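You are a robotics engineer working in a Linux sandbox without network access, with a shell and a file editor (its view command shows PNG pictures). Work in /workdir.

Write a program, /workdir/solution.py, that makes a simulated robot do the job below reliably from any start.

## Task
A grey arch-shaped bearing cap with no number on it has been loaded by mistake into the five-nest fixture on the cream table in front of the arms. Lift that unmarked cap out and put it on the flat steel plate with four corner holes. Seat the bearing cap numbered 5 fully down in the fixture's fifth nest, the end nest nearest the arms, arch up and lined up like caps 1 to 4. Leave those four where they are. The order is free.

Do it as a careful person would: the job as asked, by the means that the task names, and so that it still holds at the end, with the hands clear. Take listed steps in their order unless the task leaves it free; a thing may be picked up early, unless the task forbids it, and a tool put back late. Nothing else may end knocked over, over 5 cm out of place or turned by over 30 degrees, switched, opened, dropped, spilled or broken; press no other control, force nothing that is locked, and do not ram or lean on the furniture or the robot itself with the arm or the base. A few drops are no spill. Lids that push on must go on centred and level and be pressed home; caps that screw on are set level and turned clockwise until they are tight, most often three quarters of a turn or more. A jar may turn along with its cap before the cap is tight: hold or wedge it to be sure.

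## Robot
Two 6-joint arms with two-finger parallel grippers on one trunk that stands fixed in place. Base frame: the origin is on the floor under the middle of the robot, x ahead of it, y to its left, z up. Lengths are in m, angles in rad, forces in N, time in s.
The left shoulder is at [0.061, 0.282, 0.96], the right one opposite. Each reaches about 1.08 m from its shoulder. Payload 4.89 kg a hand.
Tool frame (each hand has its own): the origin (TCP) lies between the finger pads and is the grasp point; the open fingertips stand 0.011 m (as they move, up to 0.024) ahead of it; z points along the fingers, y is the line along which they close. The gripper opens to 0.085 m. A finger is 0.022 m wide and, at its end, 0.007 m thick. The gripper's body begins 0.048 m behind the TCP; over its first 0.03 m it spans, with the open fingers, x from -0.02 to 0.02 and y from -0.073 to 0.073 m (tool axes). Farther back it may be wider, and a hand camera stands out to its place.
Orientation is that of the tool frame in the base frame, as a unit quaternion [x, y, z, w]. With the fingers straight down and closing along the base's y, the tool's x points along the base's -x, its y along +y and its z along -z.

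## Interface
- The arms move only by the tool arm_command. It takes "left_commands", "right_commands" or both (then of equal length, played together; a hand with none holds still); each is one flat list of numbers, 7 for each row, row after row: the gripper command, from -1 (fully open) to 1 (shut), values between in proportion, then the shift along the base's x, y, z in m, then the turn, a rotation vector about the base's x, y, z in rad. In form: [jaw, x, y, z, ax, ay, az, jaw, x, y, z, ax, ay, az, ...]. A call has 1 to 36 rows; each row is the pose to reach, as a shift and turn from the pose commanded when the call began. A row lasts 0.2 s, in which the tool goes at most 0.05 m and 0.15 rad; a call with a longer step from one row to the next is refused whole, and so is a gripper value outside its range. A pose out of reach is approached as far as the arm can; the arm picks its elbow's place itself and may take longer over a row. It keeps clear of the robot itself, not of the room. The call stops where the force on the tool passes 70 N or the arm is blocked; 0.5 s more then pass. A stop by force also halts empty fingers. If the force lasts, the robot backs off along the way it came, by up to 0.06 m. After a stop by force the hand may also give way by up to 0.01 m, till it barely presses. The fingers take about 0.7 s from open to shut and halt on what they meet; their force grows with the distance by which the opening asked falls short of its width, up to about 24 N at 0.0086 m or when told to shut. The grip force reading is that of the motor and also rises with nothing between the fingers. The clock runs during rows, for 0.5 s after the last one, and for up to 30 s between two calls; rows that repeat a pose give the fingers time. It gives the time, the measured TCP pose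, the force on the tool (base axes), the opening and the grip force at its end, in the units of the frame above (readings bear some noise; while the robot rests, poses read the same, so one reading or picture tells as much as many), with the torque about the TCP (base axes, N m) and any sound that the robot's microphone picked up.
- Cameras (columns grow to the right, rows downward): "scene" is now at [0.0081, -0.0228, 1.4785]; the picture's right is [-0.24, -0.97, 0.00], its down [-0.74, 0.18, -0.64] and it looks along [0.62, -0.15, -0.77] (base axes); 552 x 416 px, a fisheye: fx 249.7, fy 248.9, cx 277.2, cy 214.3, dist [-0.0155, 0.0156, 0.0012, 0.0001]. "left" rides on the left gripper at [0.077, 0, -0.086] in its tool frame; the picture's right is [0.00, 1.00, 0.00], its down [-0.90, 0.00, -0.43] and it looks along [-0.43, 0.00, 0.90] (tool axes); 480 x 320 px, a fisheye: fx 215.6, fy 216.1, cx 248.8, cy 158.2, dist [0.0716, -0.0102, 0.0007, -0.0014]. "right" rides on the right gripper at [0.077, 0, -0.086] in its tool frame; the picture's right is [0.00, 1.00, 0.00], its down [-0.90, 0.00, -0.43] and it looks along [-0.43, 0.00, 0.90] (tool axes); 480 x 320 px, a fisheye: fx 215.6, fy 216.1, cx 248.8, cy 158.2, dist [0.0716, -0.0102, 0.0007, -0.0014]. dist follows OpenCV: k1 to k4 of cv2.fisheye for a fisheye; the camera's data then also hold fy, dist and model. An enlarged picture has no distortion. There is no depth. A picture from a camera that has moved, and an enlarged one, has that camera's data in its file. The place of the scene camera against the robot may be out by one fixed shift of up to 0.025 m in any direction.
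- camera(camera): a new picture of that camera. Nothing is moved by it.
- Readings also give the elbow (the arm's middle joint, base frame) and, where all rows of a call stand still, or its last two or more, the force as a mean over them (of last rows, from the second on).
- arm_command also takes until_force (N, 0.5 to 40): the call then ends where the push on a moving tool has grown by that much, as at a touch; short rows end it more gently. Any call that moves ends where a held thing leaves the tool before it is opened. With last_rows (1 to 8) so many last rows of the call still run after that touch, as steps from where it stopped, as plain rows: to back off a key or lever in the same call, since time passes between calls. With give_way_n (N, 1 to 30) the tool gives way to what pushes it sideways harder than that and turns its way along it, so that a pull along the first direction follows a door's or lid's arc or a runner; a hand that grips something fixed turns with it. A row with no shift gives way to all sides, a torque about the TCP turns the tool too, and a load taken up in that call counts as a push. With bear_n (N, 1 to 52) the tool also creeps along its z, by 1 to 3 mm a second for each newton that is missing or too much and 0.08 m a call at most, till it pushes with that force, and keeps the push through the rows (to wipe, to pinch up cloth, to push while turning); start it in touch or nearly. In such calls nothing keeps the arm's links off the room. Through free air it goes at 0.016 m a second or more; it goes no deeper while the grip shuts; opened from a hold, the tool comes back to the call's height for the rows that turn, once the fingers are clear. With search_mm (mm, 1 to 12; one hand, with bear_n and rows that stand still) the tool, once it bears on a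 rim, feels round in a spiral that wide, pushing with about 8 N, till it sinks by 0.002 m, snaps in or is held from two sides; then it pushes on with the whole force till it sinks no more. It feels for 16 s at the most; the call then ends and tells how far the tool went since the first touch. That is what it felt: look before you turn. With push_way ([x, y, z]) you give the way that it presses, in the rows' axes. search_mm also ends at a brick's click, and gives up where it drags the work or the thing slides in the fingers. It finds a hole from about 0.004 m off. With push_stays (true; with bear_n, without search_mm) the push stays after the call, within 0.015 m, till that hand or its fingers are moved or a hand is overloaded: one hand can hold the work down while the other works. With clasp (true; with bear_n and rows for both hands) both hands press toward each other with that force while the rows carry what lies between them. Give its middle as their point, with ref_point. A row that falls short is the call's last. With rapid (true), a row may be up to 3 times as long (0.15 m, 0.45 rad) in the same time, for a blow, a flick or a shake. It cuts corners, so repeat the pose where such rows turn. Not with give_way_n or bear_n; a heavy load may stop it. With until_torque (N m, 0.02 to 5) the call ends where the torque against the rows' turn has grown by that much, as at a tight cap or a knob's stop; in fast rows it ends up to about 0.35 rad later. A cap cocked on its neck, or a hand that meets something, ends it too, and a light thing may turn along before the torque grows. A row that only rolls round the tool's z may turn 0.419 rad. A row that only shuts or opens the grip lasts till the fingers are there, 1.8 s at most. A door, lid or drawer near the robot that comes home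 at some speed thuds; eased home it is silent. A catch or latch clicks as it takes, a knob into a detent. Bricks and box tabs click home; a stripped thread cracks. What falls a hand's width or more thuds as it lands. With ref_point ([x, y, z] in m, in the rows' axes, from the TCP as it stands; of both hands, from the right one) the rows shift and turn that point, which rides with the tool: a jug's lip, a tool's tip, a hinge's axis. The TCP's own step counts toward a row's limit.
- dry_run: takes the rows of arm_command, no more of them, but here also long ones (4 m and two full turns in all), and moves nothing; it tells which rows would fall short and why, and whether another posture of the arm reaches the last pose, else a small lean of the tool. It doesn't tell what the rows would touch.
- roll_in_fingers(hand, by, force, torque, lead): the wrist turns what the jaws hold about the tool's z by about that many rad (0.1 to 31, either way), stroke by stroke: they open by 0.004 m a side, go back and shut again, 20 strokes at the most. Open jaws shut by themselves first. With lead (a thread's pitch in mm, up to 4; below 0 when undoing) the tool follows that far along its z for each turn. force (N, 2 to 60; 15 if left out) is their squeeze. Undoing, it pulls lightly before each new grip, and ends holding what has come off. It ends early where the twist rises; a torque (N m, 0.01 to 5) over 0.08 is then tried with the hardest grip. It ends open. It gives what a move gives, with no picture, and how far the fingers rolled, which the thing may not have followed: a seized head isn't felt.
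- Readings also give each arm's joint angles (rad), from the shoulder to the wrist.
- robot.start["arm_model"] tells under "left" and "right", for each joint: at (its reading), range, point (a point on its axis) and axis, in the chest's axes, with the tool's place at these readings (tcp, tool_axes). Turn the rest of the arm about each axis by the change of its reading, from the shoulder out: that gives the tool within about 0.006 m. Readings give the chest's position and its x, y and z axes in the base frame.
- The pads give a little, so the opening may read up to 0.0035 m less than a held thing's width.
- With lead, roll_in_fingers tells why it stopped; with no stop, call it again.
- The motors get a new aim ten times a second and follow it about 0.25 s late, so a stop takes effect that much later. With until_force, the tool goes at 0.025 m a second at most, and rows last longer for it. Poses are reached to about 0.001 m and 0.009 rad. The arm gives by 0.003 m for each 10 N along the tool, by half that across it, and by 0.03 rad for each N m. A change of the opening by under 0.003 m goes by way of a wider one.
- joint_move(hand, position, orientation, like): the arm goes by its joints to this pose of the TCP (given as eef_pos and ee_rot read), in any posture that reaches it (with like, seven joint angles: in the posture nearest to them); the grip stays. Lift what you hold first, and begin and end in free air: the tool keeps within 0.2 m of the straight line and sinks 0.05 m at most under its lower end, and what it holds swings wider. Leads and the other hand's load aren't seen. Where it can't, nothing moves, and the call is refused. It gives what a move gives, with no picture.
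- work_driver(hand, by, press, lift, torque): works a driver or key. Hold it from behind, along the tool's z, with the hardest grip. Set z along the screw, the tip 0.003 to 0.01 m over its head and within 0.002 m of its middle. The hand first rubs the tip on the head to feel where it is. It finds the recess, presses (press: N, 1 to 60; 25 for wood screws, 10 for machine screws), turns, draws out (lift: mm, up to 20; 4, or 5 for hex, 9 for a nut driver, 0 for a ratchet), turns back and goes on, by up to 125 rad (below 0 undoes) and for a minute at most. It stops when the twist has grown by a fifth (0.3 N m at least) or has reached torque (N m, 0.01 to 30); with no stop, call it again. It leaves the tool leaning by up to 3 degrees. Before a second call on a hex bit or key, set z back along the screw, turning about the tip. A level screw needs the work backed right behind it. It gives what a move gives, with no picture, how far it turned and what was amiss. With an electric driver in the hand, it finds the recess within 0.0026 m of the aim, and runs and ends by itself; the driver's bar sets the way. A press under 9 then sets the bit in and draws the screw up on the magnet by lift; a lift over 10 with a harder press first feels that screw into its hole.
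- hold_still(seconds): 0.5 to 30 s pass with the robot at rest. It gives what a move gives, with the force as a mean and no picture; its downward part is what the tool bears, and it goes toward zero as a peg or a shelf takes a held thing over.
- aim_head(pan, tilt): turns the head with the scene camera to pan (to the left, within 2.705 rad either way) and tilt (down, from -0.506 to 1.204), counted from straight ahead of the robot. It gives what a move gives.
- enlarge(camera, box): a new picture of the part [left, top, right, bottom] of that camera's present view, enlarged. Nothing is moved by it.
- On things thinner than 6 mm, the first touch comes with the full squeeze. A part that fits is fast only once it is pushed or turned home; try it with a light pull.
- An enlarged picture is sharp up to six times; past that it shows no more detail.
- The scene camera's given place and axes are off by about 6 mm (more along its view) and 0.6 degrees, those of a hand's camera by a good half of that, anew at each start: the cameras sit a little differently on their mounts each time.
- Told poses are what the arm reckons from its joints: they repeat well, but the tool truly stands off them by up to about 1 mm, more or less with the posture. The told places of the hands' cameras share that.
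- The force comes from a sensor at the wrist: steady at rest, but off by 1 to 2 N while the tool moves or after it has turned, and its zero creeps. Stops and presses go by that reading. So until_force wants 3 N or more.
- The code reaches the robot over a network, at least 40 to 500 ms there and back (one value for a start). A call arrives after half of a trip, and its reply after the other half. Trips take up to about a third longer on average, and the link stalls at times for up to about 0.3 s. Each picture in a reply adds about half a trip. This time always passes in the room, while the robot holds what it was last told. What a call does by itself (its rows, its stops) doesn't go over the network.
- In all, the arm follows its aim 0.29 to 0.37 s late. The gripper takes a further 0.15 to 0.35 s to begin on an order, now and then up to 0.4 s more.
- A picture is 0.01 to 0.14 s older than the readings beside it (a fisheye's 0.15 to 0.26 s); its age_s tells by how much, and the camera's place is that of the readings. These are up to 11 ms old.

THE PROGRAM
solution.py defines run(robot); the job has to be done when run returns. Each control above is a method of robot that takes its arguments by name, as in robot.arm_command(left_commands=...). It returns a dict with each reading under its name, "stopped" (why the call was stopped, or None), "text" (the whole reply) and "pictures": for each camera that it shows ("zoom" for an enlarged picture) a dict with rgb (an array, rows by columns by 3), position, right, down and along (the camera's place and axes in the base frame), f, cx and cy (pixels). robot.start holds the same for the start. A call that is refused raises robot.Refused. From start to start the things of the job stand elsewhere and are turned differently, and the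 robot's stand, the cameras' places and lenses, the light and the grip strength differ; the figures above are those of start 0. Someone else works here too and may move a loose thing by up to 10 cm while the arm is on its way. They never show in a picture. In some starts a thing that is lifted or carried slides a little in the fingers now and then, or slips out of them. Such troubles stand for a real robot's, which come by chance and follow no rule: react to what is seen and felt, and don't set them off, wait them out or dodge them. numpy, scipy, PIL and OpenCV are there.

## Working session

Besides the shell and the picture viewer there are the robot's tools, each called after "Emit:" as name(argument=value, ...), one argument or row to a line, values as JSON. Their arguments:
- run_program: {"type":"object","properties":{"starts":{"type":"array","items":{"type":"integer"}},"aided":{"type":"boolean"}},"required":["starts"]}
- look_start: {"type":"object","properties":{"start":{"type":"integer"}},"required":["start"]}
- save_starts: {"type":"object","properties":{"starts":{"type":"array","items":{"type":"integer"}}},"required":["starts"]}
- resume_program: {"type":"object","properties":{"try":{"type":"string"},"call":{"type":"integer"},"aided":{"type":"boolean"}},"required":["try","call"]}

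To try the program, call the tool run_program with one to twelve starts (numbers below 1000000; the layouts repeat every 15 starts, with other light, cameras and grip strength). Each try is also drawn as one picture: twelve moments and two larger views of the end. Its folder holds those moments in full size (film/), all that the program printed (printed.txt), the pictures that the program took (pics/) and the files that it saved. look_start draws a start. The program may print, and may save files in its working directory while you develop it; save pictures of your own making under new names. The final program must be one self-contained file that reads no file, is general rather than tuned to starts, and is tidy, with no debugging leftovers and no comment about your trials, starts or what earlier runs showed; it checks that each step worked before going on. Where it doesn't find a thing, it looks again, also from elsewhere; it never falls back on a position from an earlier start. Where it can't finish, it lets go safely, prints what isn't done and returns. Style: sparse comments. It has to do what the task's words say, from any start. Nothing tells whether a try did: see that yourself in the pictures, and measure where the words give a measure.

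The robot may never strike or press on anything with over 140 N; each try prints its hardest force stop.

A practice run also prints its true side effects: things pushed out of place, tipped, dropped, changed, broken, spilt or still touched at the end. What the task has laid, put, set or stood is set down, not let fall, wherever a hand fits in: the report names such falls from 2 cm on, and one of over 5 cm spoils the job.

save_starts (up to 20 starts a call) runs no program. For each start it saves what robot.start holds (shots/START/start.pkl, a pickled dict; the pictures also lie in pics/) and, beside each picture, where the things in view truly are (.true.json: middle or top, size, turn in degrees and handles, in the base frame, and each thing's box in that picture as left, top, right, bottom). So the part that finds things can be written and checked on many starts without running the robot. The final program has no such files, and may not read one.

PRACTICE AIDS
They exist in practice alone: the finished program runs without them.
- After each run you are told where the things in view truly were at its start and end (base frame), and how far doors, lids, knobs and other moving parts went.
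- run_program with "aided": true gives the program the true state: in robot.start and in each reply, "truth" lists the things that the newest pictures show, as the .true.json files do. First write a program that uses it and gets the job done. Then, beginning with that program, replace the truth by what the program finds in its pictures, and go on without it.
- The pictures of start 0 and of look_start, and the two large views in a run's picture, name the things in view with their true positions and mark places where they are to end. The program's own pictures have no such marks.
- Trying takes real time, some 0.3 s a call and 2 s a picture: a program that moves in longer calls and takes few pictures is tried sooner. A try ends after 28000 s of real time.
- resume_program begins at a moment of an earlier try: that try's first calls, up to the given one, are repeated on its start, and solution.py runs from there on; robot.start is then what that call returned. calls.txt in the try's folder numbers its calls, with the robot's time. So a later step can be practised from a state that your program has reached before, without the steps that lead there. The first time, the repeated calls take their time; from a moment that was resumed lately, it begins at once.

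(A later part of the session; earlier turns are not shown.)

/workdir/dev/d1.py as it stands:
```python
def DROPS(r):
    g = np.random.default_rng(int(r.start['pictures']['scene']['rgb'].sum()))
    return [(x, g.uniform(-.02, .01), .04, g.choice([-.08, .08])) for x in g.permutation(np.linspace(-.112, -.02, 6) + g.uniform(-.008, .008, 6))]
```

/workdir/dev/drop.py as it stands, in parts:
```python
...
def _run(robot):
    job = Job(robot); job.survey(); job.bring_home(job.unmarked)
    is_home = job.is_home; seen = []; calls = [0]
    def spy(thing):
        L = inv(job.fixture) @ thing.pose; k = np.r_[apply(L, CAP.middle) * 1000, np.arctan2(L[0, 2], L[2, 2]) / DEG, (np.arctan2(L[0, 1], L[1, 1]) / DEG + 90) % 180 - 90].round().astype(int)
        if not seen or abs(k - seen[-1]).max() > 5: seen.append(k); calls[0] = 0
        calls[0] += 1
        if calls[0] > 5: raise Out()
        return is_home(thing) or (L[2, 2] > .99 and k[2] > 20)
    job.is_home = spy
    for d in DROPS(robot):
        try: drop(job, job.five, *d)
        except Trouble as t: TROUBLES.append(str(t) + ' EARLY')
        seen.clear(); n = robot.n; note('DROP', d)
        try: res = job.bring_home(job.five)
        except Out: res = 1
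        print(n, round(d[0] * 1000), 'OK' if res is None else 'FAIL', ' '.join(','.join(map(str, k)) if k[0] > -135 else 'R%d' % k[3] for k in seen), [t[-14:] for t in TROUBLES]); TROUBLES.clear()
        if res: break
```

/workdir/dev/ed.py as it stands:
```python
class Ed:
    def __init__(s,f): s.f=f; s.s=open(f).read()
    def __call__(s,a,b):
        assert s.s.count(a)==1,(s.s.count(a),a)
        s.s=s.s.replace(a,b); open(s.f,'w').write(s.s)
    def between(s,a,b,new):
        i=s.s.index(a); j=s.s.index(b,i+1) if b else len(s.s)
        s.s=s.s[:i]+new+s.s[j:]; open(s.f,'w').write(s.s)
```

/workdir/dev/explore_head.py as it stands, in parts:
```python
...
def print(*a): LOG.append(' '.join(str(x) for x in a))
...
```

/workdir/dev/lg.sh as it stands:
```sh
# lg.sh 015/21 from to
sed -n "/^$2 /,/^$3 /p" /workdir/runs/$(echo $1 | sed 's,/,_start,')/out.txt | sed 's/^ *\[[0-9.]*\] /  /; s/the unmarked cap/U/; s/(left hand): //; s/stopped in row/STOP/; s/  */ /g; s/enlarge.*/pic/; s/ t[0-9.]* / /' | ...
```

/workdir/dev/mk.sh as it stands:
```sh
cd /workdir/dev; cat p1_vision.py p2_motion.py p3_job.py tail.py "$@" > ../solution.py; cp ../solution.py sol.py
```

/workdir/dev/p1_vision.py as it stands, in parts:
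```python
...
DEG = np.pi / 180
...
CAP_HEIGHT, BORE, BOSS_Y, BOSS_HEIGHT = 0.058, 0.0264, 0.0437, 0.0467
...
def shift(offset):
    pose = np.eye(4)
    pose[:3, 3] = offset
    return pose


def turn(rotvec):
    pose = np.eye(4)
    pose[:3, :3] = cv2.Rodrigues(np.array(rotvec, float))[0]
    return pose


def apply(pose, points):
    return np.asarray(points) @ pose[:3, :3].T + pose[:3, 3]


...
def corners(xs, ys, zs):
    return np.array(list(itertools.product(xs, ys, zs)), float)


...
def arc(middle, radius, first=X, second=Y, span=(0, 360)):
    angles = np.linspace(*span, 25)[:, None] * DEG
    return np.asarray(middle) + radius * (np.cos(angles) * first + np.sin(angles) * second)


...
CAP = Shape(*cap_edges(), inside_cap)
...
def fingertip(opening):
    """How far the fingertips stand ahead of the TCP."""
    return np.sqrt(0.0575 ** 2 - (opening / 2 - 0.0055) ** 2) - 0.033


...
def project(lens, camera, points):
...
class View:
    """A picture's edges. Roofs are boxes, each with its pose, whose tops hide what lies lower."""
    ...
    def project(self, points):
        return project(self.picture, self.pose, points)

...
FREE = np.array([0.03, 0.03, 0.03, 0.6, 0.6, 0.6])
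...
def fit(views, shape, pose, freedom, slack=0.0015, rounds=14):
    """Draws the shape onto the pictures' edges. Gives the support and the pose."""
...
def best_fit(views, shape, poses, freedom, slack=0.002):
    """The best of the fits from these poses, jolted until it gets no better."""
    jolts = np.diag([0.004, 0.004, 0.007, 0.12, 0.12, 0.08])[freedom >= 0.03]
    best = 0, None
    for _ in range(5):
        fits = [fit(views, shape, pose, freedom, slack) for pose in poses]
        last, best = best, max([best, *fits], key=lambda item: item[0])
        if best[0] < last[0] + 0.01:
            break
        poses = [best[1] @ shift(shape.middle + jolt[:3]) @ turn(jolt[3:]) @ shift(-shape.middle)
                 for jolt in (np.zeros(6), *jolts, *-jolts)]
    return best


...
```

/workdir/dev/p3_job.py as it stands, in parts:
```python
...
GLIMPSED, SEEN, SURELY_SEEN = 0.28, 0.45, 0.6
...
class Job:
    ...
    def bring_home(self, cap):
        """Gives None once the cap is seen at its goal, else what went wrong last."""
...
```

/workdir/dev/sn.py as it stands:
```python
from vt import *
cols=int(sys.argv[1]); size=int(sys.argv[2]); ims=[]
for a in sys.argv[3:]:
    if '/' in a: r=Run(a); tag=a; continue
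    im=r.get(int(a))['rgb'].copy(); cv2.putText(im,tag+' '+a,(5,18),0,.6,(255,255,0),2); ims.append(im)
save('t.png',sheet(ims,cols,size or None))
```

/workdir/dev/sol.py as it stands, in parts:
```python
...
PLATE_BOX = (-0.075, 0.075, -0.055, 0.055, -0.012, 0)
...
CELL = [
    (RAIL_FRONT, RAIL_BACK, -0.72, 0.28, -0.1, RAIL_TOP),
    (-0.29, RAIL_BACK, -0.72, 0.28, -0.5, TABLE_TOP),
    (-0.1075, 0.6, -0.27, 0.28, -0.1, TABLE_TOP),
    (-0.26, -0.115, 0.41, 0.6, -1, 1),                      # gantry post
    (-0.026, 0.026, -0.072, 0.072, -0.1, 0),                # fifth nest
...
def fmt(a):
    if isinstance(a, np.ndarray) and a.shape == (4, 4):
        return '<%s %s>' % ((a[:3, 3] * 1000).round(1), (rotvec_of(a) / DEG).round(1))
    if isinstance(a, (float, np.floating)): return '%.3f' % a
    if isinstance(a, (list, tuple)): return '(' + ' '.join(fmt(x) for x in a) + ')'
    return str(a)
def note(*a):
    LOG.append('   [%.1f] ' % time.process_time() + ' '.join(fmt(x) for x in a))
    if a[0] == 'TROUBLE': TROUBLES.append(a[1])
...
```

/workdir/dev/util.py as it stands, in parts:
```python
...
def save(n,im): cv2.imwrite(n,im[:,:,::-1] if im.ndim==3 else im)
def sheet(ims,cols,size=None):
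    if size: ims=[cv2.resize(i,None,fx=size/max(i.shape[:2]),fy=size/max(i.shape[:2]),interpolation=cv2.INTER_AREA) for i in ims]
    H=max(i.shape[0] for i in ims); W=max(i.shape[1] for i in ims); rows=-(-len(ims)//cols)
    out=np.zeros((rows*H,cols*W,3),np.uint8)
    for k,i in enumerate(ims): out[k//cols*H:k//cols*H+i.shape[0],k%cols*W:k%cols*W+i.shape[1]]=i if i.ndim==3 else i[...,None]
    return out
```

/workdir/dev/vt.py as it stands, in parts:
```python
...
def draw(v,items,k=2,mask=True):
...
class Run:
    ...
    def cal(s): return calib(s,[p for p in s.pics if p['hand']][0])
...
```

View /workdir/dev/t.png

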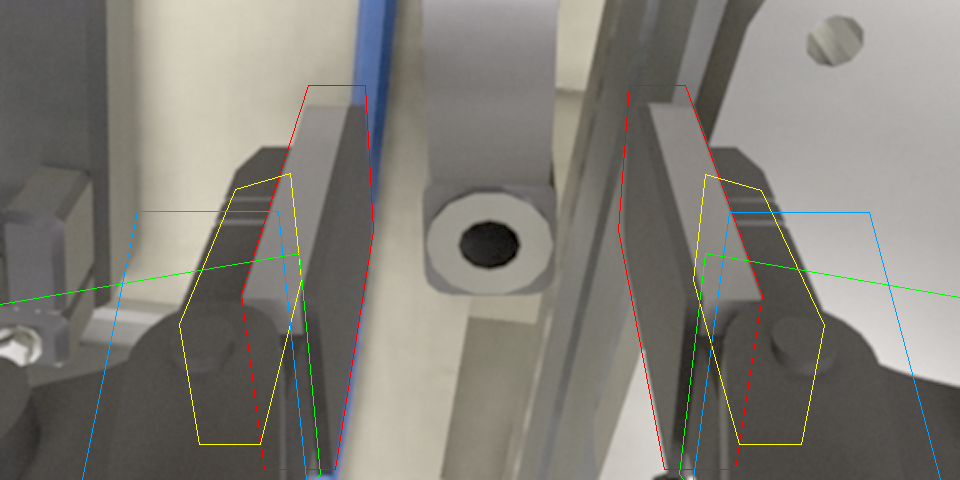

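```bash
cd /workdir/dev; cat > e1.py <<'E'
from ed import Ed
e=Ed('p1_vision.py')
e("(half + 0.007, tip - 0.014), (half + 0.0125, tip - 0.017)","(half + 0.0095, tip - 0.009), (half + 0.013, tip - 0.016)")
e=Ed('p3_job.py')
e("SKEWS = [np.eye(4)] + [turn(way * DEG * axis) for way in (-8, 8) for axis in (X, Z)]",
"""SKEWS = [np.eye(4)] + [skew for way in (-1, 1)
                       for skew in (shift(way * 0.0025 * Y), turn(way * 8 * DEG * X), turn(way * 8 * DEG * Z))]""")
e("(-across, across + along, across, np.copysign(0.04, -y) * Y)","(-across, across + along, 2 * across, np.copysign(0.04, -y) * Y)")
e("if overhang < 0.006 or","if overhang < 0 or")
e("-(overhang + 0.009) * X","-(overhang + 0.015) * X")
E
python3 e1.py; sh mk.sh; cat > a.py <<'E'
from vt import *
r=Run('016/14'); r.cal()
F=shift([.887,.12,.952]); P=shift([.7,.13,1.002])
def view(n):
    v=r.view(n); v.roofs=[(inv(p),np.reshape(b,(3,2)).T) for p,b in [(F,CELL[0]),(P,PLATE_BOX)]]; return v
print([p['n'] for p in r.pics if 45<p['n']<86])
V=[view(50),view(53)]
T=shift([.8135,.0881,.9524])@turn(np.array([-8.4,-77.2,-3])*DEG)
for views in (V[:1],V[1:],V):
  for a in (0,-15,-30,-45,15,30):
    s,p=fit(views,CAP,T@shift(CAP.middle)@turn(a*DEG*Y)@shift(-CAP.middle),FREE,.002)
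    s2,p2=best_fit(views,CAP,[p],FREE)
    print(len(views),a,round(s,2),fmt(p),round(s2,2),fmt(p2))
E
python3 a.py
```

```text
[48, 50, 52, 55, 58, 60, 62, 65, 68, 70, 72, 75, 78, 80, 82, 84]Traceback (most recent call last):
  File "/workdir/dev/a.py", line 7, in <module>
    V=[view(50),view(53)]
                ~~~~^^^^
  File "/workdir/dev/a.py", line 5, in view
    v=r.view(n); v.roofs=[(inv(p),np.reshape(b,(3,2)).T) for p,b in [(F,CELL[0]),(P,PLATE_BOX)]]; return v
  File "/workdir/dev/vt.py", line 38, in view
    if isinstance(p,(str,int)): p=s.get(p)
                                  ~~~~~^^^
  File "/workdir/dev/vt.py", line 35, in get
    def get(s,id): return [p for p in s.pics if (p['n']==id if isinstance(id,int) else p['id'].startswith(id))][0]
                          ~~~~~~~~~~~~~~~~~~~~~~~~~~~~~~~~~~~~~~~~~~~~~~~~~~~~~~~~~~~~~~~~~~~~~~~~~~~~~~~~~~~~~^^^
IndexError: list index out of range
```

```bash
cd /workdir/dev; sed -i 's/view(53)/view(52)/' a.py; python3 a.py
```

```text
[48, 50, 52, 55, 58, 60, 62, 65, 68, 70, 72, 75, 78, 80, 82, 84]
1 0 0.55 <[812.3  87.9 950.7] [ -8.3 -76.2  -1.3]> 0.59 <[812.2  87.7 949.9] [ -9.1 -76.3  -0.5]>
1 -15 0.57 <[812.9  88.4 953.2] [ -6.5 -76.9  -3.8]> 0.59 <[812.2  87.7 949.9] [ -9.1 -76.3  -0.5]>
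1 -30 0.37 <[812.8  90.4 963. ] [  -8.2 -102.1    2. ]> 0.57 <[813.   88.4 953.3] [ -6.6 -76.8  -3.9]>
1 -45 0.36 <[812.2  87.8 960.3] [  -0.9 -103.9   -7.7]> 0.58 <[819.   88.5 959.7] [   0.1 -109.4   -2.8]>
1 15 0.49 <[810.8  88.8 945.4] [ -2.9 -69.9  -3.6]> 0.59 <[812.2  87.7 949.9] [ -9.1 -76.2  -0.5]>
1 30 0.21 <[810.   86.  940.9] [-10.5 -55.   -3.1]> 0.59 <[812.2  87.7 949.9] [ -9.1 -76.2  -0.5]>
1 0 0.44 <[813.8  89.5 954. ] [ -2.8 -73.4  -7.9]> 0.44 <[813.8  89.5 954. ] [ -2.8 -73.4  -7.9]>
1 -15 0.43 <[813.8  89.4 953.8] [ -3.2 -73.4  -7.5]> 0.44 <[813.8  89.5 954. ] [ -2.8 -73.4  -7.9]>
1 -30 0.28 <[811.3  88.4 950.7] [ -6.6 -94.2   1.5]> 0.65 <[819.3  88.4 959.5] [  -1.3 -110.    -1.5]>
1 -45 0.25 <[812.9  89.9 960.4] [ -13.4 -113.     4.2]> 0.65 <[819.3  88.4 959.5] [  -1.3 -110.    -1.5]>
1 15 0.44 <[813.8  89.5 954. ] [ -2.8 -73.4  -7.9]> 0.44 <[813.8  89.5 954. ] [ -2.8 -73.4  -7.9]>
1 30 0.26 <[810.4  87.7 942.6] [  3.2 -56.2 -12.3]> 0.44 <[813.8  89.5 954. ] [ -2.8 -73.4  -7.9]>
2 0 0.46 <[813.   88.3 951.9] [ -6.3 -76.9  -3.8]> 0.47 <[812.9  87.8 950. ] [ -8.6 -76.3  -2.3]>
2 -15 0.46 <[813.2  88.4 952.5] [ -6.1 -77.7  -4.1]> 0.47 <[812.9  87.8 950. ] [ -8.6 -76.2  -2.2]>
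2 -30 0.28 <[811.9  87.6 956.6] [  -3.2 -102.9   -6. ]> 0.61 <[819.1  88.4 959.1] [  -1.  -109.7   -1.9]>
2 -45 0.27 <[812.5  89.  956.2] [  -9.1 -103.     2.5]> 0.61 <[819.1  88.4 959.1] [  -1.  -109.7   -1.9]>
2 15 0.46 <[812.9  88.5 951.9] [ -5.8 -75.8  -4.5]> 0.47 <[812.9  87.8 950. ] [ -8.6 -76.2  -2.2]>
2 30 0.26 <[811.1  87.6 943. ] [  1.8 -57.7 -11. ]> 0.47 <[812.9  87.8 950. ] [ -8.6 -76.2  -2.3]>
```

```bash
cd /workdir/dev; cat > e1.py <<'E'
from ed import Ed
e=Ed('p1_vision.py')
e("""def turn(rotvec):
    pose = np.eye(4)
    pose[:3, :3] = cv2.Rodrigues(np.array(rotvec, float))[0]
    return pose
""","""def turn(rotvec):
    pose = np.eye(4)
    pose[:3, :3] = cv2.Rodrigues(np.array(rotvec, float))[0]
    return pose


def about(pivot, motion):
    return shift(pivot) @ motion @ shift(-pivot)
""")
e("""        poses = [best[1] @ shift(shape.middle + jolt[:3]) @ turn(jolt[3:]) @ shift(-shape.middle)
""","""        poses = [best[1] @ about(shape.middle, shift(jolt[:3]) @ turn(jolt[3:]))
""")
e("key=lambda item: item[0])","key=FIRST)")
e("from functools import lru_cache\n","from functools import lru_cache\nfrom operator import itemgetter\n")
e("DEG = np.pi / 180\n","DEG = np.pi / 180\nFIRST = itemgetter(0)\n")
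e("sorted(found, key=lambda item: -item[0])","sorted(found, key=FIRST, reverse=True)")
e=Ed('p2_motion.py')
e("""np.vstack([apply(turn(way * grip.swing * Y), self.load - pivot) + pivot
                                         for way in (-1, 0, 1)])""","""np.vstack([apply(about(pivot, turn(way * grip.swing * Y)), self.load)
                                         for way in (-1, 0, 1)])""")
e=Ed('p3_job.py')
e("""            tips = shift((fingertip(grip.width) - 0.01) * Z)
            tool = cap.pose @ grip.pose @ tips @ skew @ inv(tips)
""","""            tool = cap.pose @ grip.pose @ about((fingertip(grip.width) - 0.01) * Z, skew)
""")
e("""        note('confirm',""","""        if GLIMPSED < support < SURELY_SEEN and pose[2, 2] < 0.99:
            # A lying cap looks much the same whether it leans toward the camera or away from it.
            rolled = [pose @ about(CAP.middle, turn(angle * DEG * Y)) for angle in (0, -40, -25, 25, 40)]
            support, pose = max((best_fit(views, CAP, [pose], FREE) for pose in rolled), key=FIRST)
        note('confirm',""")
E
python3 e1.py; sed -i 's/key=lambda item: item\[0\]/key=FIRST/' p3_job.py; grep -n "lambda" p*_*.py | grep -v old; sh mk.sh; cat map.py; cat pt.py | head -40
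```

```text
from pt import *
import sys
from multiprocessing import Pool
def chain(j,cap):
    s=''
    for _ in range(1):
        c=j.choose_picking(cap)
        if c is None: return s+'.'
        s+={.024:'A',.033:'B',.032:'D'}[c.grip.width]
        if c.opening-c.grip.width<.01: s=s[:-1]+s[-1].lower()
        j.held=cap; sp=j.space(c.grip.width,c.grip,cap); p=next(p for p in j.placings(cap,c.grip) if sp.route(c.lifted,p.above)); j.held=None
        if p.cost<10: return s
        T=p.target
        cap.pose=shift(-.0037*Z)@T if p.cost>=20 else shift([T[0,3],T[1,3],.99])
    return s
def one(a):
    ny,which,th,x,z,y=a
    j=make(ny); j.plate.pose=shift(.002*Z)@j.plate.pose
    if which: j.unmarked.pose=j.goals(j.unmarked)[0]
    cap=j.five if which else j.unmarked
    cap.pose=j.fixture@shift([x/1e3,y,z/1e3])@turn(th*DEG*Y)@shift(-.03*Z)
    return chain(j,cap)
if __name__=='__main__':
  with Pool(2) as p:
    for th,x,z in [k for k in pickle.load(open("rest.pkl","rb")) if k[2]<12.5]:
        t=time.time(); print(th,int(x),int(z),' '.join(p.map(one,[(.12,0,th,x,z,0),(.12,1,th,x,z,-.025),(.17,1,th,x,z,0),(.17,0,th,x,z,.02)])),'%.0f'%(time.time()-t),flush=True)
from sol import *
import sol
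class Fake:
    class Refused(Exception): pass
    start=pickle.load(open('../shots/0/start.pkl','rb'))
def make(ny=.12):
    j=Job(Fake); j.fixture=shift([.8875,ny,.952]); j.unmarked.pose=j.fixture; j.plate.pose=shift([.7,ny+.01,1.002]); j.five.pose=shift([.74,ny-.145,.99])@turn(.5*Z)
    return j
def show(j,cap):
    t=time.time(); c=j.choose_grip(cap); t=time.time()-t
    if c is None: print('none %.1fs'%t); return
    g,o,a=c; cost,target,above=next(j.placings(cap,g)); sp=j.space(g.width,g,cap); l=sp.way_out(cap.pose@g.pose)
    print('%.1fs'%t,g.width,o,fmt(cap.pose@g.pose),'cost',cost,fmt(target)); print('   ',fmt([p[:3,3] for p in [l]+(sp.route(l,above) or [])]))
if __name__=='__main__':
  for ny in (.12,.17):
    j=make(ny); show(j,j.unmarked); j.unmarked.pose=j.goals(j.unmarked)[0]
    for x,y,a in ((.74,-.145,.5),(.73,-.13,-.5),(.75,-.26,.5),(.75,-.26,-.5),(.66,-.15,1.2)):
        j.five.pose=shift([x,ny+y,.99])@turn(a*Z); show(j,j.five)
```

```bash
cd /workdir/dev; cat > b.py <<'E'
from map import *
with Pool(2) as p:
    for th,x,z in [(0,-97,8),(0,-99,8),(0,-101,8),(0,-94,8),(0,-48,8),(-110,-95,-2),(69,-49,4),(105,-59,-1),(-76,-60,-1),(179,-48,8)]:
        t=time.time(); print(th,int(x),int(z),' '.join(p.map(one,[(.12,1,th,x,z,-.025),(.17,0,th,x,z,.0)])),'%.0f'%(time.time()-t),flush=True)
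E
python3 b.py
```

```text
0 -97 8 . . 3
0 -99 8 . . 2
0 -101 8 . . 2
0 -94 8 . . 2
0 -48 8 A A 1
-110 -95 -2 D D 21
69 -49 4 D B 3
105 -59 -1 D D 12
-76 -60 -1 . b 6
179 -48 8 D D 19
```

```bash
cd /workdir/dev; sed -i 's/j.plate.pose=shift(.002\*Z)@j.plate.pose/j.plate.pose=shift([-.023*(x<-85),0,.002])@j.plate.pose/' map.py; cat > b.py <<'E'
from map import *
with Pool(2) as p:
    for th,x,z in [(0,-97,8),(0,-99,8),(0,-101,8),(0,-103,8),(0,-94,8),(-76,-60,-1),(-76,-60,1),(-78,-100,5),(92,-84,3),(40,-48,10),(52,-51,8)]:
        t=time.time(); print(th,int(x),int(z),' '.join(p.map(one,[(.12,1,th,x,z,-.025),(.17,0,th,x,z,.0),(.12,0,th,x,z,0),(.17,1,th,x,z,-.03)])),'%.0f'%(time.time()-t),flush=True)
E
python3 b.py
```

```text
0 -97 8 a a a a 4
0 -99 8 a a a a 4
0 -101 8 . . . . 2
0 -103 8 . . . . 2
0 -94 8 a a a a 3
-76 -60 -1 . b b b 10
-76 -60 1 b B B B 13
-78 -100 5 D D D D 18
92 -84 3 . b . . 5
40 -48 10 . . . . 3
52 -51 8 . . . . 3
```

```bash
cd /workdir/dev; cat > e1.py <<'E'
from ed import Ed
e=Ed('p3_job.py')
e("""            undone[cap] = job.bring_home(cap)
        job.travel""","""            undone[cap] = job.bring_home(cap)
            if norm(job.unmarked.middle - apply(job.fixture, CAP.middle)) < 0.03:
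                break
        job.travel""")
E
python3 e1.py; sed -i 's/\[t\[-14:\] for t in TROUBLES\]/[(k[-14:], len(list(g))) for k, g in itertools.groupby(TROUBLES)]/' drop.py; sh mk.sh drop.py d1.py
```

```text
(no output)
```

Emit:
run_program(
  starts=[14,17,19,22],
)

```text
start 14: the program ran to its end; ended at 986 s after 331 calls; force stops 0; side effects: none; picture: runs/017_start14/film.png
truly, at the start (base frame, m): unmarked bearing cap middle [0.887, 0.12, 0.981], turned 180.0 degrees; steel end plate middle [0.7, 0.13, 0.996], turned 180.0 degrees; bearing cap middle [0.75, -0.04, 1.019], turned 180.0 degrees; fifth gantry nest top [0.888, 0.12, 0.952], turned 180.0 degrees
truly, at the end (base frame, m): unmarked bearing cap middle [0.666, 0.127, 1.031], turned 144.0 degrees; steel end plate middle [0.68, 0.129, 0.996], turned -180.0 degrees; bearing cap middle [0.668, -0.019, 1.019], turned -180.0 degrees; fifth gantry nest top [0.888, 0.12, 0.952], turned 180.0 degrees; fifth air clamp middle [0.888, 0.01, 1.086], turned to 95.0 degrees (shut 0.0, open 95.0); bearing cap middle [0.981, 0.12, 0.981], turned 180.0 degrees; bearing cap middle [1.074, 0.12, 0.981], turned 180.0 degrees
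truly, parts that move: fifth air clamp turns from 0 (shut) to 95 (open) degrees: 95 at the start, 95 to 95 on the way, 95 at the end; fourth air clamp turns from 0 (shut) to 95 (open) degrees: 95 at the start, 95 to 95 on the way, 95 at the end; third air clamp turns from 0 (shut) to 95 (open) degrees: 95 at the start, 95 to 95 on the way, 95 at the end; second air clamp turns from 0 (shut) to 95 (open) degrees: 95 at the start, 95 to 95 on the way, 95 at the end
45 -35 OK -48,-31,6,0,0 1,-1,28,0,0 []
76 -89 OK -99,-4,9,-36,-2 -50,2,0,80,-2 R0 [('om round cap 5', 3)]
135 -20 OK -94,5,-2,-110,-6 R-91 R0 []
188 -58 OK -94,8,-2,-113,5 R-91 R0 []
241 -79 OK -73,20,4,0,41 1,0,28,0,0 [('as no free way', 1)]
274 -106 OK -102,-13,4,0,-5 -63,-12,-1,109,-2 R90 R0 [('om round cap 5', 2)]

start 17: the program ran to its end; ended at 1050 s after 370 calls; force stops 0; side effects: none; picture: runs/017_start17/film.png
truly, at the start (base frame, m): unmarked bearing cap middle [0.887, 0.17, 0.981], turned 180.0 degrees; steel end plate middle [0.7, 0.18, 0.996], turned 180.0 degrees; bearing cap middle [0.731, 0.012, 1.019], turned 162.0 degrees; fifth gantry nest top [0.888, 0.17, 0.952], turned 180.0 degrees
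truly, at the end (base frame, m): unmarked bearing cap middle [0.664, 0.177, 1.031], turned 145.0 degrees; steel end plate middle [0.679, 0.179, 0.996], turned 180.0 degrees; bearing cap middle [0.667, 0.029, 1.019], turned 180.0 degrees; fifth gantry nest top [0.888, 0.17, 0.952], turned 180.0 degrees; fifth air clamp middle [0.888, 0.06, 1.086], turned to 95.0 degrees (shut 0.0, open 95.0); fourth air clamp middle [0.981, 0.06, 1.086], turned to 95.0 degrees (shut 0.0, open 95.0); bearing cap middle [0.981, 0.17, 0.981], turned 180.0 degrees; bearing cap middle [1.074, 0.17, 0.981], turned 180.0 degrees
truly, parts that move: fifth air clamp turns from 0 (shut) to 95 (open) degrees: 95 at the start, 95 to 95 on the way, 95 at the end; fourth air clamp turns from 0 (shut) to 95 (open) degrees: 95 at the start, 95 to 95 on the way, 95 at the end; third air clamp turns from 0 (shut) to 95 (open) degrees: 95 at the start, 95 to 95 on the way, 95 at the end
40 -75 OK R-3 -1,-1,28,0,0 [(' fingers EARLY', 1)]
75 -91 OK -100,-12,9,-34,-2 -48,-12,7,42,0 -52,8,0,77,-1 -49,6,4,65,-1 R0 [('om round cap 5', 4), ('of the fingers', 1)]
159 -42 OK -52,-14,4,0,1 0,0,28,0,0 []
188 -50 OK -94,-3,-3,-109,-6 R-91 R0 [(' fingers EARLY', 1), ('ped on its way', 1)]
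242 -120 OK -59,-16,-2,106,2 -92,-16,-3,73,-4 -65,-10,-2,108,-3 R89 R0 [('of the fingers', 2), ('om round cap 5', 1)]
329 -27 OK -94,1,-3,-110,-11 -59,-21,-4,-76,-2 R0 [('of the fingers', 1)]

start 19: the program ran to its end; ended at 1045 s after 286 calls; force stops 0; side effects: none; picture: runs/017_start19/film.png
truly, at the start (base frame, m): unmarked bearing cap middle [0.887, 0.17, 0.981], turned 180.0 degrees; steel end plate middle [0.7, 0.18, 0.996], turned 180.0 degrees; bearing cap middle [0.738, 0.04, 1.019], turned 161.0 degrees; fifth gantry nest top [0.888, 0.17, 0.952], turned 180.0 degrees
truly, at the end (base frame, m): unmarked bearing cap middle [0.665, 0.178, 1.031], turned 144.0 degrees; steel end plate middle [0.681, 0.179, 0.996], turned 180.0 degrees; bearing cap middle [0.938, 0.175, 0.959], turned -1.0 degrees; fifth gantry nest top [0.888, 0.17, 0.952], turned 180.0 degrees; bearing cap middle [0.981, 0.17, 0.981], turned 180.0 degrees; fifth air clamp middle [0.888, 0.06, 1.086], turned to 95.0 degrees (shut 0.0, open 95.0); fourth air clamp middle [0.981, 0.06, 1.086], turned to 95.0 degrees (shut 0.0, open 95.0); bearing cap middle [1.074, 0.17, 0.981], turned 180.0 degrees; bearing cap middle [1.167, 0.17, 0.981], turned 180.0 degrees; bearing cap middle [1.26, 0.169, 0.981], turned 180.0 degrees; table stop button middle [1.33, 0.359, 1.078], slid to -0.0 (shut 0.0, open 0.004)
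truly, parts that move: fifth air clamp turns from 0 (shut) to 95 (open) degrees: 95 at the start, 95 to 95 on the way, 95 at the end; fourth air clamp turns from 0 (shut) to 95 (open) degrees: 95 at the start, 95 to 95 on the way, 95 at the end; third air clamp turns from 0 (shut) to 95 (open) degrees: 95 at the start, 95 to 95 on the way, 95 at the end; second air clamp turns from 0 (shut) to 95 (open) degrees: 95 at the start, 95 to 95 on the way, 95 at the end; table stop button slides from 0 (shut) to 4 (open) mm: -0 at the start, -0 to -0 on the way, -0 at the end
41 -108 OK -105,-2,6,11,-4 -114,-1,5,0,-1 -57,0,-2,104,-5 -93,-2,-1,73,-1 -69,-2,-1,114,-2 R89 R92 R0 [('om round cap 5', 2), ('of the fingers', 1), ('om round cap 5', 2), ('of the fingers', 1)]
157 -76 OK -99,-14,10,-36,-1 -99,-7,10,-36,-3 -50,-6,0,81,1 -49,-4,5,70,-2 R0 [('om round cap 5', 2), ('r where it was', 1)]
218 -18 FAIL 52,6,11,178,0 [(' was not found', 2), ('r where it was', 4)]

start 22: the program ran to its end; ended at 831 s after 273 calls; force stops 0; side effects: none; picture: runs/017_start22/film.png
truly, at the start (base frame, m): unmarked bearing cap middle [0.887, 0.12, 0.981], turned 180.0 degrees; steel end plate middle [0.7, 0.13, 0.996], turned 180.0 degrees; bearing cap middle [0.75, -0.04, 1.019], turned 180.0 degrees; fifth gantry nest top [0.888, 0.12, 0.952], turned 180.0 degrees
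truly, at the end (base frame, m): unmarked bearing cap middle [0.667, 0.13, 1.031], turned 143.0 degrees; steel end plate middle [0.68, 0.131, 0.996], turned 180.0 degrees; bearing cap middle [0.783, 0.148, 0.959], turned 7.0 degrees; fifth gantry nest top [0.888, 0.12, 0.952], turned 180.0 degrees; fifth air clamp middle [0.888, 0.01, 1.086], turned to 95.0 degrees (shut 0.0, open 95.0); bearing cap middle [0.981, 0.12, 0.981], turned 180.0 degrees; fourth air clamp middle [0.981, 0.01, 1.086], turned to 95.0 degrees (shut 0.0, open 95.0); bearing cap middle [1.074, 0.12, 0.981], turned 180.0 degrees; third air clamp middle [1.074, 0.01, 1.086], turned to 95.0 degrees (shut 0.0, open 95.0); bearing cap middle [1.167, 0.12, 0.981], turned 180.0 degrees
truly, parts that move: fifth air clamp turns from 0 (shut) to 95 (open) degrees: 95 at the start, 95 to 95 on the way, 95 at the end; fourth air clamp turns from 0 (shut) to 95 (open) degrees: 95 at the start, 95 to 95 on the way, 95 at the end; third air clamp turns from 0 (shut) to 95 (open) degrees: 95 at the start, 95 to 95 on the way, 95 at the end; second air clamp turns from 0 (shut) to 95 (open) degrees: 95 at the start, 95 to 95 on the way, 95 at the end
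44 -119 OK -129,2,79,0,0 []
60 -101 OK -69,8,-1,104,-25 R0 [(' hold of cap 5', 3)]
123 -42 OK -38,7,6,-7,1 0,0,30,0,0 []
155 -52 FAIL -69,-9,5,68,31 -67,-21,2,105,20 -85,-12,3,77,14 -105,26,9,-178,-8 [('as no free way', 2), ('of the fingers', 2), ('om round cap 5', 1), ('of the fingers', 1), ('r where it was', 5)]
```

```bash
cd /workdir/dev; sh lg.sh 017/22 155 262 | grep -v "pic\|home?\|confirm U\|confirm the\|search" | cut -c1-105 | grep -v "w 0.08\|w 0.0000" | head -90
```

```text
155 rows 3 at [0.8521, 0.1103, 1.0416] F [0.2, 0.7, 0.7] w 0.0555 
 DROP (-0.052 -0.014 0.040 0.080)
156 rows 3 at [0.8327, 0.1403, 1.0819] F [-0.3, 0.8, 0.5] w 0.0555 
 confirm cap 5 (0.249) <[869.1 114.2 969.5] [ 9.2 -12.9 1.1]>
 confirm cap 5 (0.681 0.677) <[796.5 127.9 946.4] [ 24.4 67.4 -23.8]>
 grip 26.474 (0.032 <[-19.6 40.5 5.1] [155.1 -0. 91.4]> 0.048)
164 rows 14 at [0.8142, 0.1563, 1.0139] F [0.2, 0.0, 1.2] w 0.0484 
 confirm cap 5 (0.683 0.660 0.367) <[796.3 127.8 946.6] [ 24.9 67.9 -23.9]>
 grip 27.973 (0.032 <[-19.6 40.5 5.1] [155.1 -0. 91.4]> 0.048)
167 rows 11 8 at [0.8165, 0.1629, 0.9712] F [-0.4, 0.0, 0.1] w 0.0484 
169 rows 6 20 at [0.8091, 0.1624, 0.989] F [3.2, -0.2, -5.5] w 0.0291 
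 TROUBLE the hand has no free way
170 rows 6 20 at [0.801, 0.1619, 1.0121] F [1.6, -0.1, -3.0] w 0.0291 
 TROUBLE the hand has no free way
 TROUBLE cap 5 slipped out of the fingers
 confirm cap 5 (0.127) <[782.8 133.1 961.8] [ 27.4 67.4 -33.5]>
 confirm cap 5 (0.568 0.728) <[794.6 111.6 959.4] [ 15.2 103.2 -19.2]>
 grip 24.510 (0.032 <[-14.4 40.5 -0.4] [120.4 0. 133.8]> 0.060)
180 rows 13 at [0.8142, 0.1532, 1.0176] F [0.1, -0.2, -0.3] w 0.0604 
 confirm cap 5 (0.565 0.722 0.683) <[794.4 111.6 960.2] [ 15.1 103.3 -19.2]>
 grip 24.510 (0.032 <[-14.4 40.5 -0.4] [120.4 0. 133.8]> 0.060)
183 rows 11 8 at [0.8114, 0.1497, 0.9705] F [0.4, 1.2, 0.7] w 0.0604 
 TROUBLE cap 5 slipped out of the fingers
 confirm cap 5 (0.640) <[775.8 117.5 947.3] [14.2 76.5 -8.4]>
 grip inf None
 uncover 0.014 0
 TROUBLE the fingers have no room round cap 5
 confirm cap 5 (0.632) <[777.8 117. 945.5] [13.6 73.3 -8.5]>
 grip 25.332 (0.032 <[-12.8 40.5 4.1] [ 0. 112. 0.]> 0.040)
198 rows 17 at [0.7879, 0.1496, 1.0143] F [-1.2, 1.4, -1.6] w 0.0400 
 confirm cap 5 (0.326 0.740) <[777.5 114.5 944.6] [12. 74.4 -7.6]>
 grip 25.310 (0.032 <[-12.8 40.5 4.1] [ 0. 112. 0.]> 0.040)
201 rows 13 8 at [0.787, 0.1533, 0.9606] F [0.6, 0.7, 0.5] w 0.0400 
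203 rows 13 20 at [0.8032, 0.1533, 1.0146] F [0.8, 0.1, -5.3] w 0.0288 
 TROUBLE cap 5 slipped out of the fingers
 confirm cap 5 (0.173) <[ 743.5 115.3 1062.3] [ -1.5 97.7 -25.1]>
 confirm cap 5 (0.466 0.369) <[784.2 146.8 940.6] [-3.3 -0.2 7.1]>
 confirm cap 5 (0.679 0.519) <[783.8 149.3 988.2] [ 11.4 -177.2 5.3]>
 grip 26.813 (0.032 <[ 6. -40.5 -12.9] [ 43.5 -0. -174.7]> 0.060)
215 rows 24 at [0.7861, 0.1405, 1.0622] F [-0.8, 0.5, -1.0] w 0.0600 
216 rows 18 at [0.7786, 0.1114, 1.0473] F [-0.9, 1.1, -1.0] w 0.0600 
 confirm cap 5 (0.672 0.507 0.220) <[783.7 149.4 987.7] [ 11.4 -176.6 5.7]>
 TROUBLE cap 5 is no longer where it was
218 rows 24 at [0.8029, 0.1805, 1.0607] F [-0.4, 0.3, 0.5] w 0.0600 
219 rows 18 at [0.8018, 0.1799, 1.0608] F [0.2, -0.5, 1.7] w 0.0600 
 confirm cap 5 (0.527) <[784.2 150.2 990.5] [ 12.5 -177.6 6.1]>
 confirm cap 5 (0.704 0.566) <[784.3 149.4 989.3] [ 11.3 -178.6 3.3]>
 grip 26.650 (0.032 <[ 8.5 -40.5 -12.6] [ 54.1 -0. -171.7]> 0.060)
227 rows 24 at [0.7837, 0.1381, 1.0594] F [-0.5, 1.7, -0.5] w 0.0600 
228 rows 18 at [0.7748, 0.11, 1.0474] F [-1.2, 1.0, -1.1] w 0.0600 
 confirm cap 5 (0.699 0.569 0.137) <[784.3 149.4 989.3] [ 11.4 -178.5 3.7]>
 TROUBLE cap 5 is no longer where it was
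230 rows 24 at [0.8036, 0.1811, 1.0621] F [-0.3, -0.2, 0.8] w 0.0600 
231 rows 18 at [0.8033, 0.1804, 1.0606] F [0.3, -0.9, 1.7] w 0.0600 
 confirm cap 5 (0.502) <[784.4 150.3 990.6] [ 12.1 -177.5 5.2]>
 confirm cap 5 (0.682 0.524) <[784.3 149.1 989.9] [ 11. -179. 0.6]>
 grip 26.652 (0.032 <[ 8.5 -40.5 -12.6] [ 54.1 -0. -171.7]> 0.060)
239 rows 24 at [0.7831, 0.1374, 1.0596] F [-1.2, 0.1, -0.6] w 0.0600 
240 rows 18 at [0.7749, 0.1073, 1.0468] F [-1.5, 0.6, -0.5] w 0.0600 
 confirm cap 5 (0.673 0.537 0.139) <[784.3 148.9 989.7] [ 10.9 -178.9 -0.2]>
 TROUBLE cap 5 is no longer where it was
242 rows 24 at [0.804, 0.1819, 1.0623] F [-0.2, 0.0, 0.6] w 0.0600 
243 rows 18 at [0.8036, 0.1815, 1.0619] F [1.0, -0.9, 1.9] w 0.0600 
 confirm cap 5 (0.544) <[784. 149.9 990.2] [ 11.8 -179. 4. ]>
 confirm cap 5 (0.698 0.536) <[784.1 149.6 989.9] [ 11.3 -178.9 2.5]>
 grip 26.651 (0.032 <[ 8.5 -40.5 -12.6] [ 54.1 -0. -171.7]> 0.060)
251 rows 24 at [0.7835, 0.1382, 1.0588] F [0.1, 0.9, 0.1] w 0.0600 
252 rows 18 at [0.7751, 0.1094, 1.0478] F [-0.7, 1.1, -1.1] w 0.0600 
 confirm cap 5 (0.710 0.521 0.132) <[784.1 149.4 989.3] [ 11.3 -178.7 2.4]>
 TROUBLE cap 5 is no longer where it was
254 rows 24 at [0.8034, 0.181, 1.0621] F [-1.0, 1.0, -0.1] w 0.0600 
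255 rows 18 at [0.804, 0.1824, 1.063] F [0.5, -0.3, 1.4] w 0.0600 
 confirm cap 5 (0.534) <[784. 149.8 990.1] [ 11.7 -179.1 3.9]>
 confirm cap 5 (0.709 0.500) <[784.2 149.4 989.3] [ 11.2 -179. 2.1]>
 grip 26.817 (0.032 <[ 6. -40.5 -12.9] [ 43.5 -0. -174.7]> 0.060)
```

```bash
cd /workdir/dev; sh lg.sh 017/19 218 286 | grep "confirm cap\|grip\|TROUB\|^2[678].*pic" | cut -c1-100 | head -32; python3 sn.py 3 400 017/22 217 229 017/19 $(sh lg.sh 017/19 260 286 | grep -B1 "confirm cap 5 (.* .* .*) <" | grep pic | head -1 | cut -d' ' -f1)
```

```text
 confirm cap 5 (0.169) <[845.2 170.3 934.5] [ 3.2 21.6 2.8]>
 TROUBLE cap 5 was not found
 confirm cap 5 (0.171) <[845.6 169.3 934. ] [ 1.6 21.2 2. ]>
 TROUBLE cap 5 was not found
 confirm cap 5 (0.170) <[844.3 170.3 936.3] [ 2.1 24. 0.8]>
 confirm cap 5 (0.566 0.429) <[938.5 174.7 992.5] [ 0.8 177.6 -0.2]>
 grip 26.747 (0.032 <[ 8.5 40.5 -12.6] [ 0. -35. -0.]> 0.060)
 confirm cap 5 (0.551 0.476 0.107) <[938.4 174.9 992. ] [ 0.9 177.4 -1.3]>
 TROUBLE cap 5 is no longer where it was
 confirm cap 5 (0.475) <[937.6 176.4 992.4] [ 3.5 176.2 -8.5]>
261 pic
263 pic
 confirm cap 5 (0.584 0.545) <[938.6 174.4 991.8] [ 0.7 179. 2.2]>
 grip 26.743 (0.032 <[ 8.5 40.5 -12.6] [ 0. -35. -0.]> 0.060)
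266 pic
 confirm cap 5 (0.556 0.486 0.195) <[939.4 175.1 988.2] [ 1.8 179. -3. ]>
 TROUBLE cap 5 is no longer where it was
269 pic
 confirm cap 5 (0.474) <[937.5 177. 993.1] [ 4.1 176.1 -10.7]>
271 pic
273 pic
 confirm cap 5 (0.584 0.542) <[938.7 174.4 991.3] [ 1. 179. 1.1]>
 grip 26.743 (0.032 <[ 8.5 40.5 -12.6] [ 0. -35. -0.]> 0.060)
276 pic
 confirm cap 5 (0.564 0.415 0.233) <[939.9 174.8 986.4] [ 1.3 179.3 0.1]>
 TROUBLE cap 5 is no longer where it was
279 pic
 confirm cap 5 (0.487) <[938.8 176.2 988.5] [ 4.3 176.6 -14.2]>
281 pic
283 pic
 confirm cap 5 (0.618 0.509) <[938.6 174.4 991.4] [ 1.1 178.8 0.8]>
 grip 26.744 (0.032 <[ 8.5 40.5 -12.6] [ 0. -35. -0.]> 0.060)
```

View /workdir/dev/t.png

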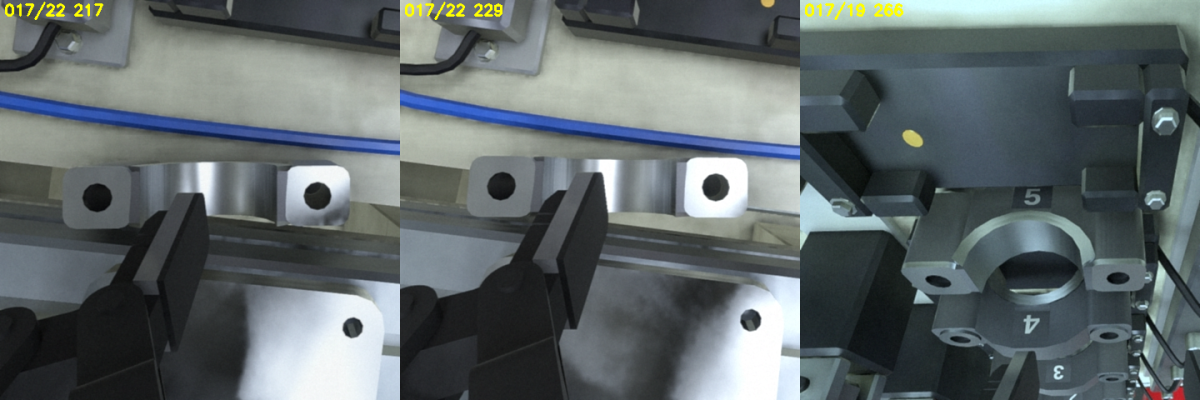

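```bash
cd /workdir/dev; cat > e1.py <<'E'
from ed import Ed
e=Ed('p1_vision.py')
e("""        lines += [arc(boss + 0.0485 * Z, radius) for radius in (0.0055, 0.0113)]
""","""        lines += [arc(boss + 0.0485 * Z, radius) for radius in (0.0055, 0.0113)]
        lines += [arc(boss, 0.0055), corners([-0.0116, 0.0116], [side * BORE], [0])]
""")
E
python3 e1.py; sh mk.sh; cat > a.py <<'E'
from vt import *
ims=[]
for name,ns,T in (('017/22',(217,),shift([.7838,.1493,.9882])@turn(np.array([11.4,-177.2,5.3])*DEG)),('017/19',(266,),shift([.9386,.1744,.9918])@turn(np.array([.7,179,2.2])*DEG))):
    r=Run(name); r.cal(); N=[p['n'] for p in r.pics if p['n']<=ns[0]][-3:]; print(N)
    V=[r.view(n) for n in N]
    print([round(v.support(CAP,T),2) for v in V])
    s,p=best_fit(V,CAP,[T],FREE); print([round(v.support(CAP,p),2) for v in V],fmt(p))
    s,q=best_fit(V[2:],CAP,[T],FREE); print([round(v.support(CAP,q),2) for v in V],fmt(q))
    s,p=best_fit(V,CAP,[q],FREE); print([round(v.support(CAP,p),2) for v in V],fmt(p))
    ims+=[draw(V[1],[(CAP,T)]),draw(V[2],[(CAP,T)]),draw(V[2],[(CAP,q)])]
save('t.png',sheet([i[200:760,200:760] for i in ims],3,420))
E
python3 a.py
```

```text
[211, 213, 217]
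[0.6, 0.55, 0.23]
[0.68, 0.61, 0.31] <[783.5 148.4 988.2] [  10.6 -177.6   -0.3]>
[0.33, 0.28, 0.57] <[782.2 148.4 988.6] [  10.6 -179.1   -2.3]>
[0.68, 0.6, 0.31] <[783.5 148.4 988.2] [  10.6 -177.6   -0.3]>
[261, 263, 266]
[0.59, 0.36, 0.1]
[0.64, 0.52, 0.32] <[939.1 174.9 986.6] [  1.  179.5   0. ]>
[0.1, 0.09, 0.64] <[934.1 175.3 989.7] [  1.2 179.2   0.3]>
[0.64, 0.51, 0.32] <[939.1 174.9 986.6] [  1.  179.5   0. ]>
```

View /workdir/dev/t.png

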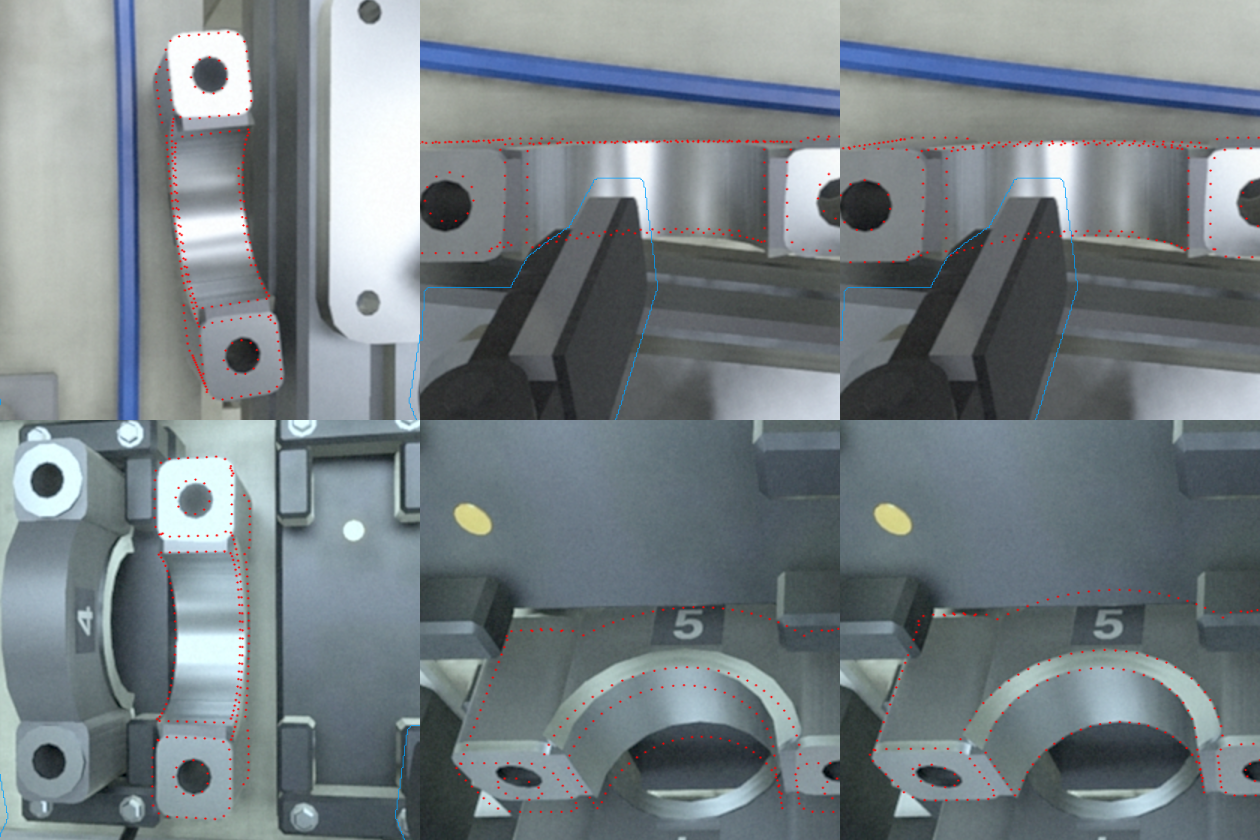

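```bash
cd /workdir/dev; cat > a.py <<'E'
from vt import *
ims=[]
for name,c in (('016/16',[.732,.042,1.019]),('016/21',[.75,.01,1.019])):
    r=Run(name); p=r.pics[1]; v=View(p); u=v.project(np.array(c)).astype(int); print(u,p['rgb'].shape)
    ims.append(cv2.resize(p['rgb'][max(u[1]-45,0):u[1]+45,u[0]-70:u[0]+70],(560,360),interpolation=cv2.INTER_CUBIC))
save('t.png',np.hstack(ims))
E
python3 a.py
```

```text
[315 374] (552, 552, 3)
[345 367] (552, 552, 3)
```

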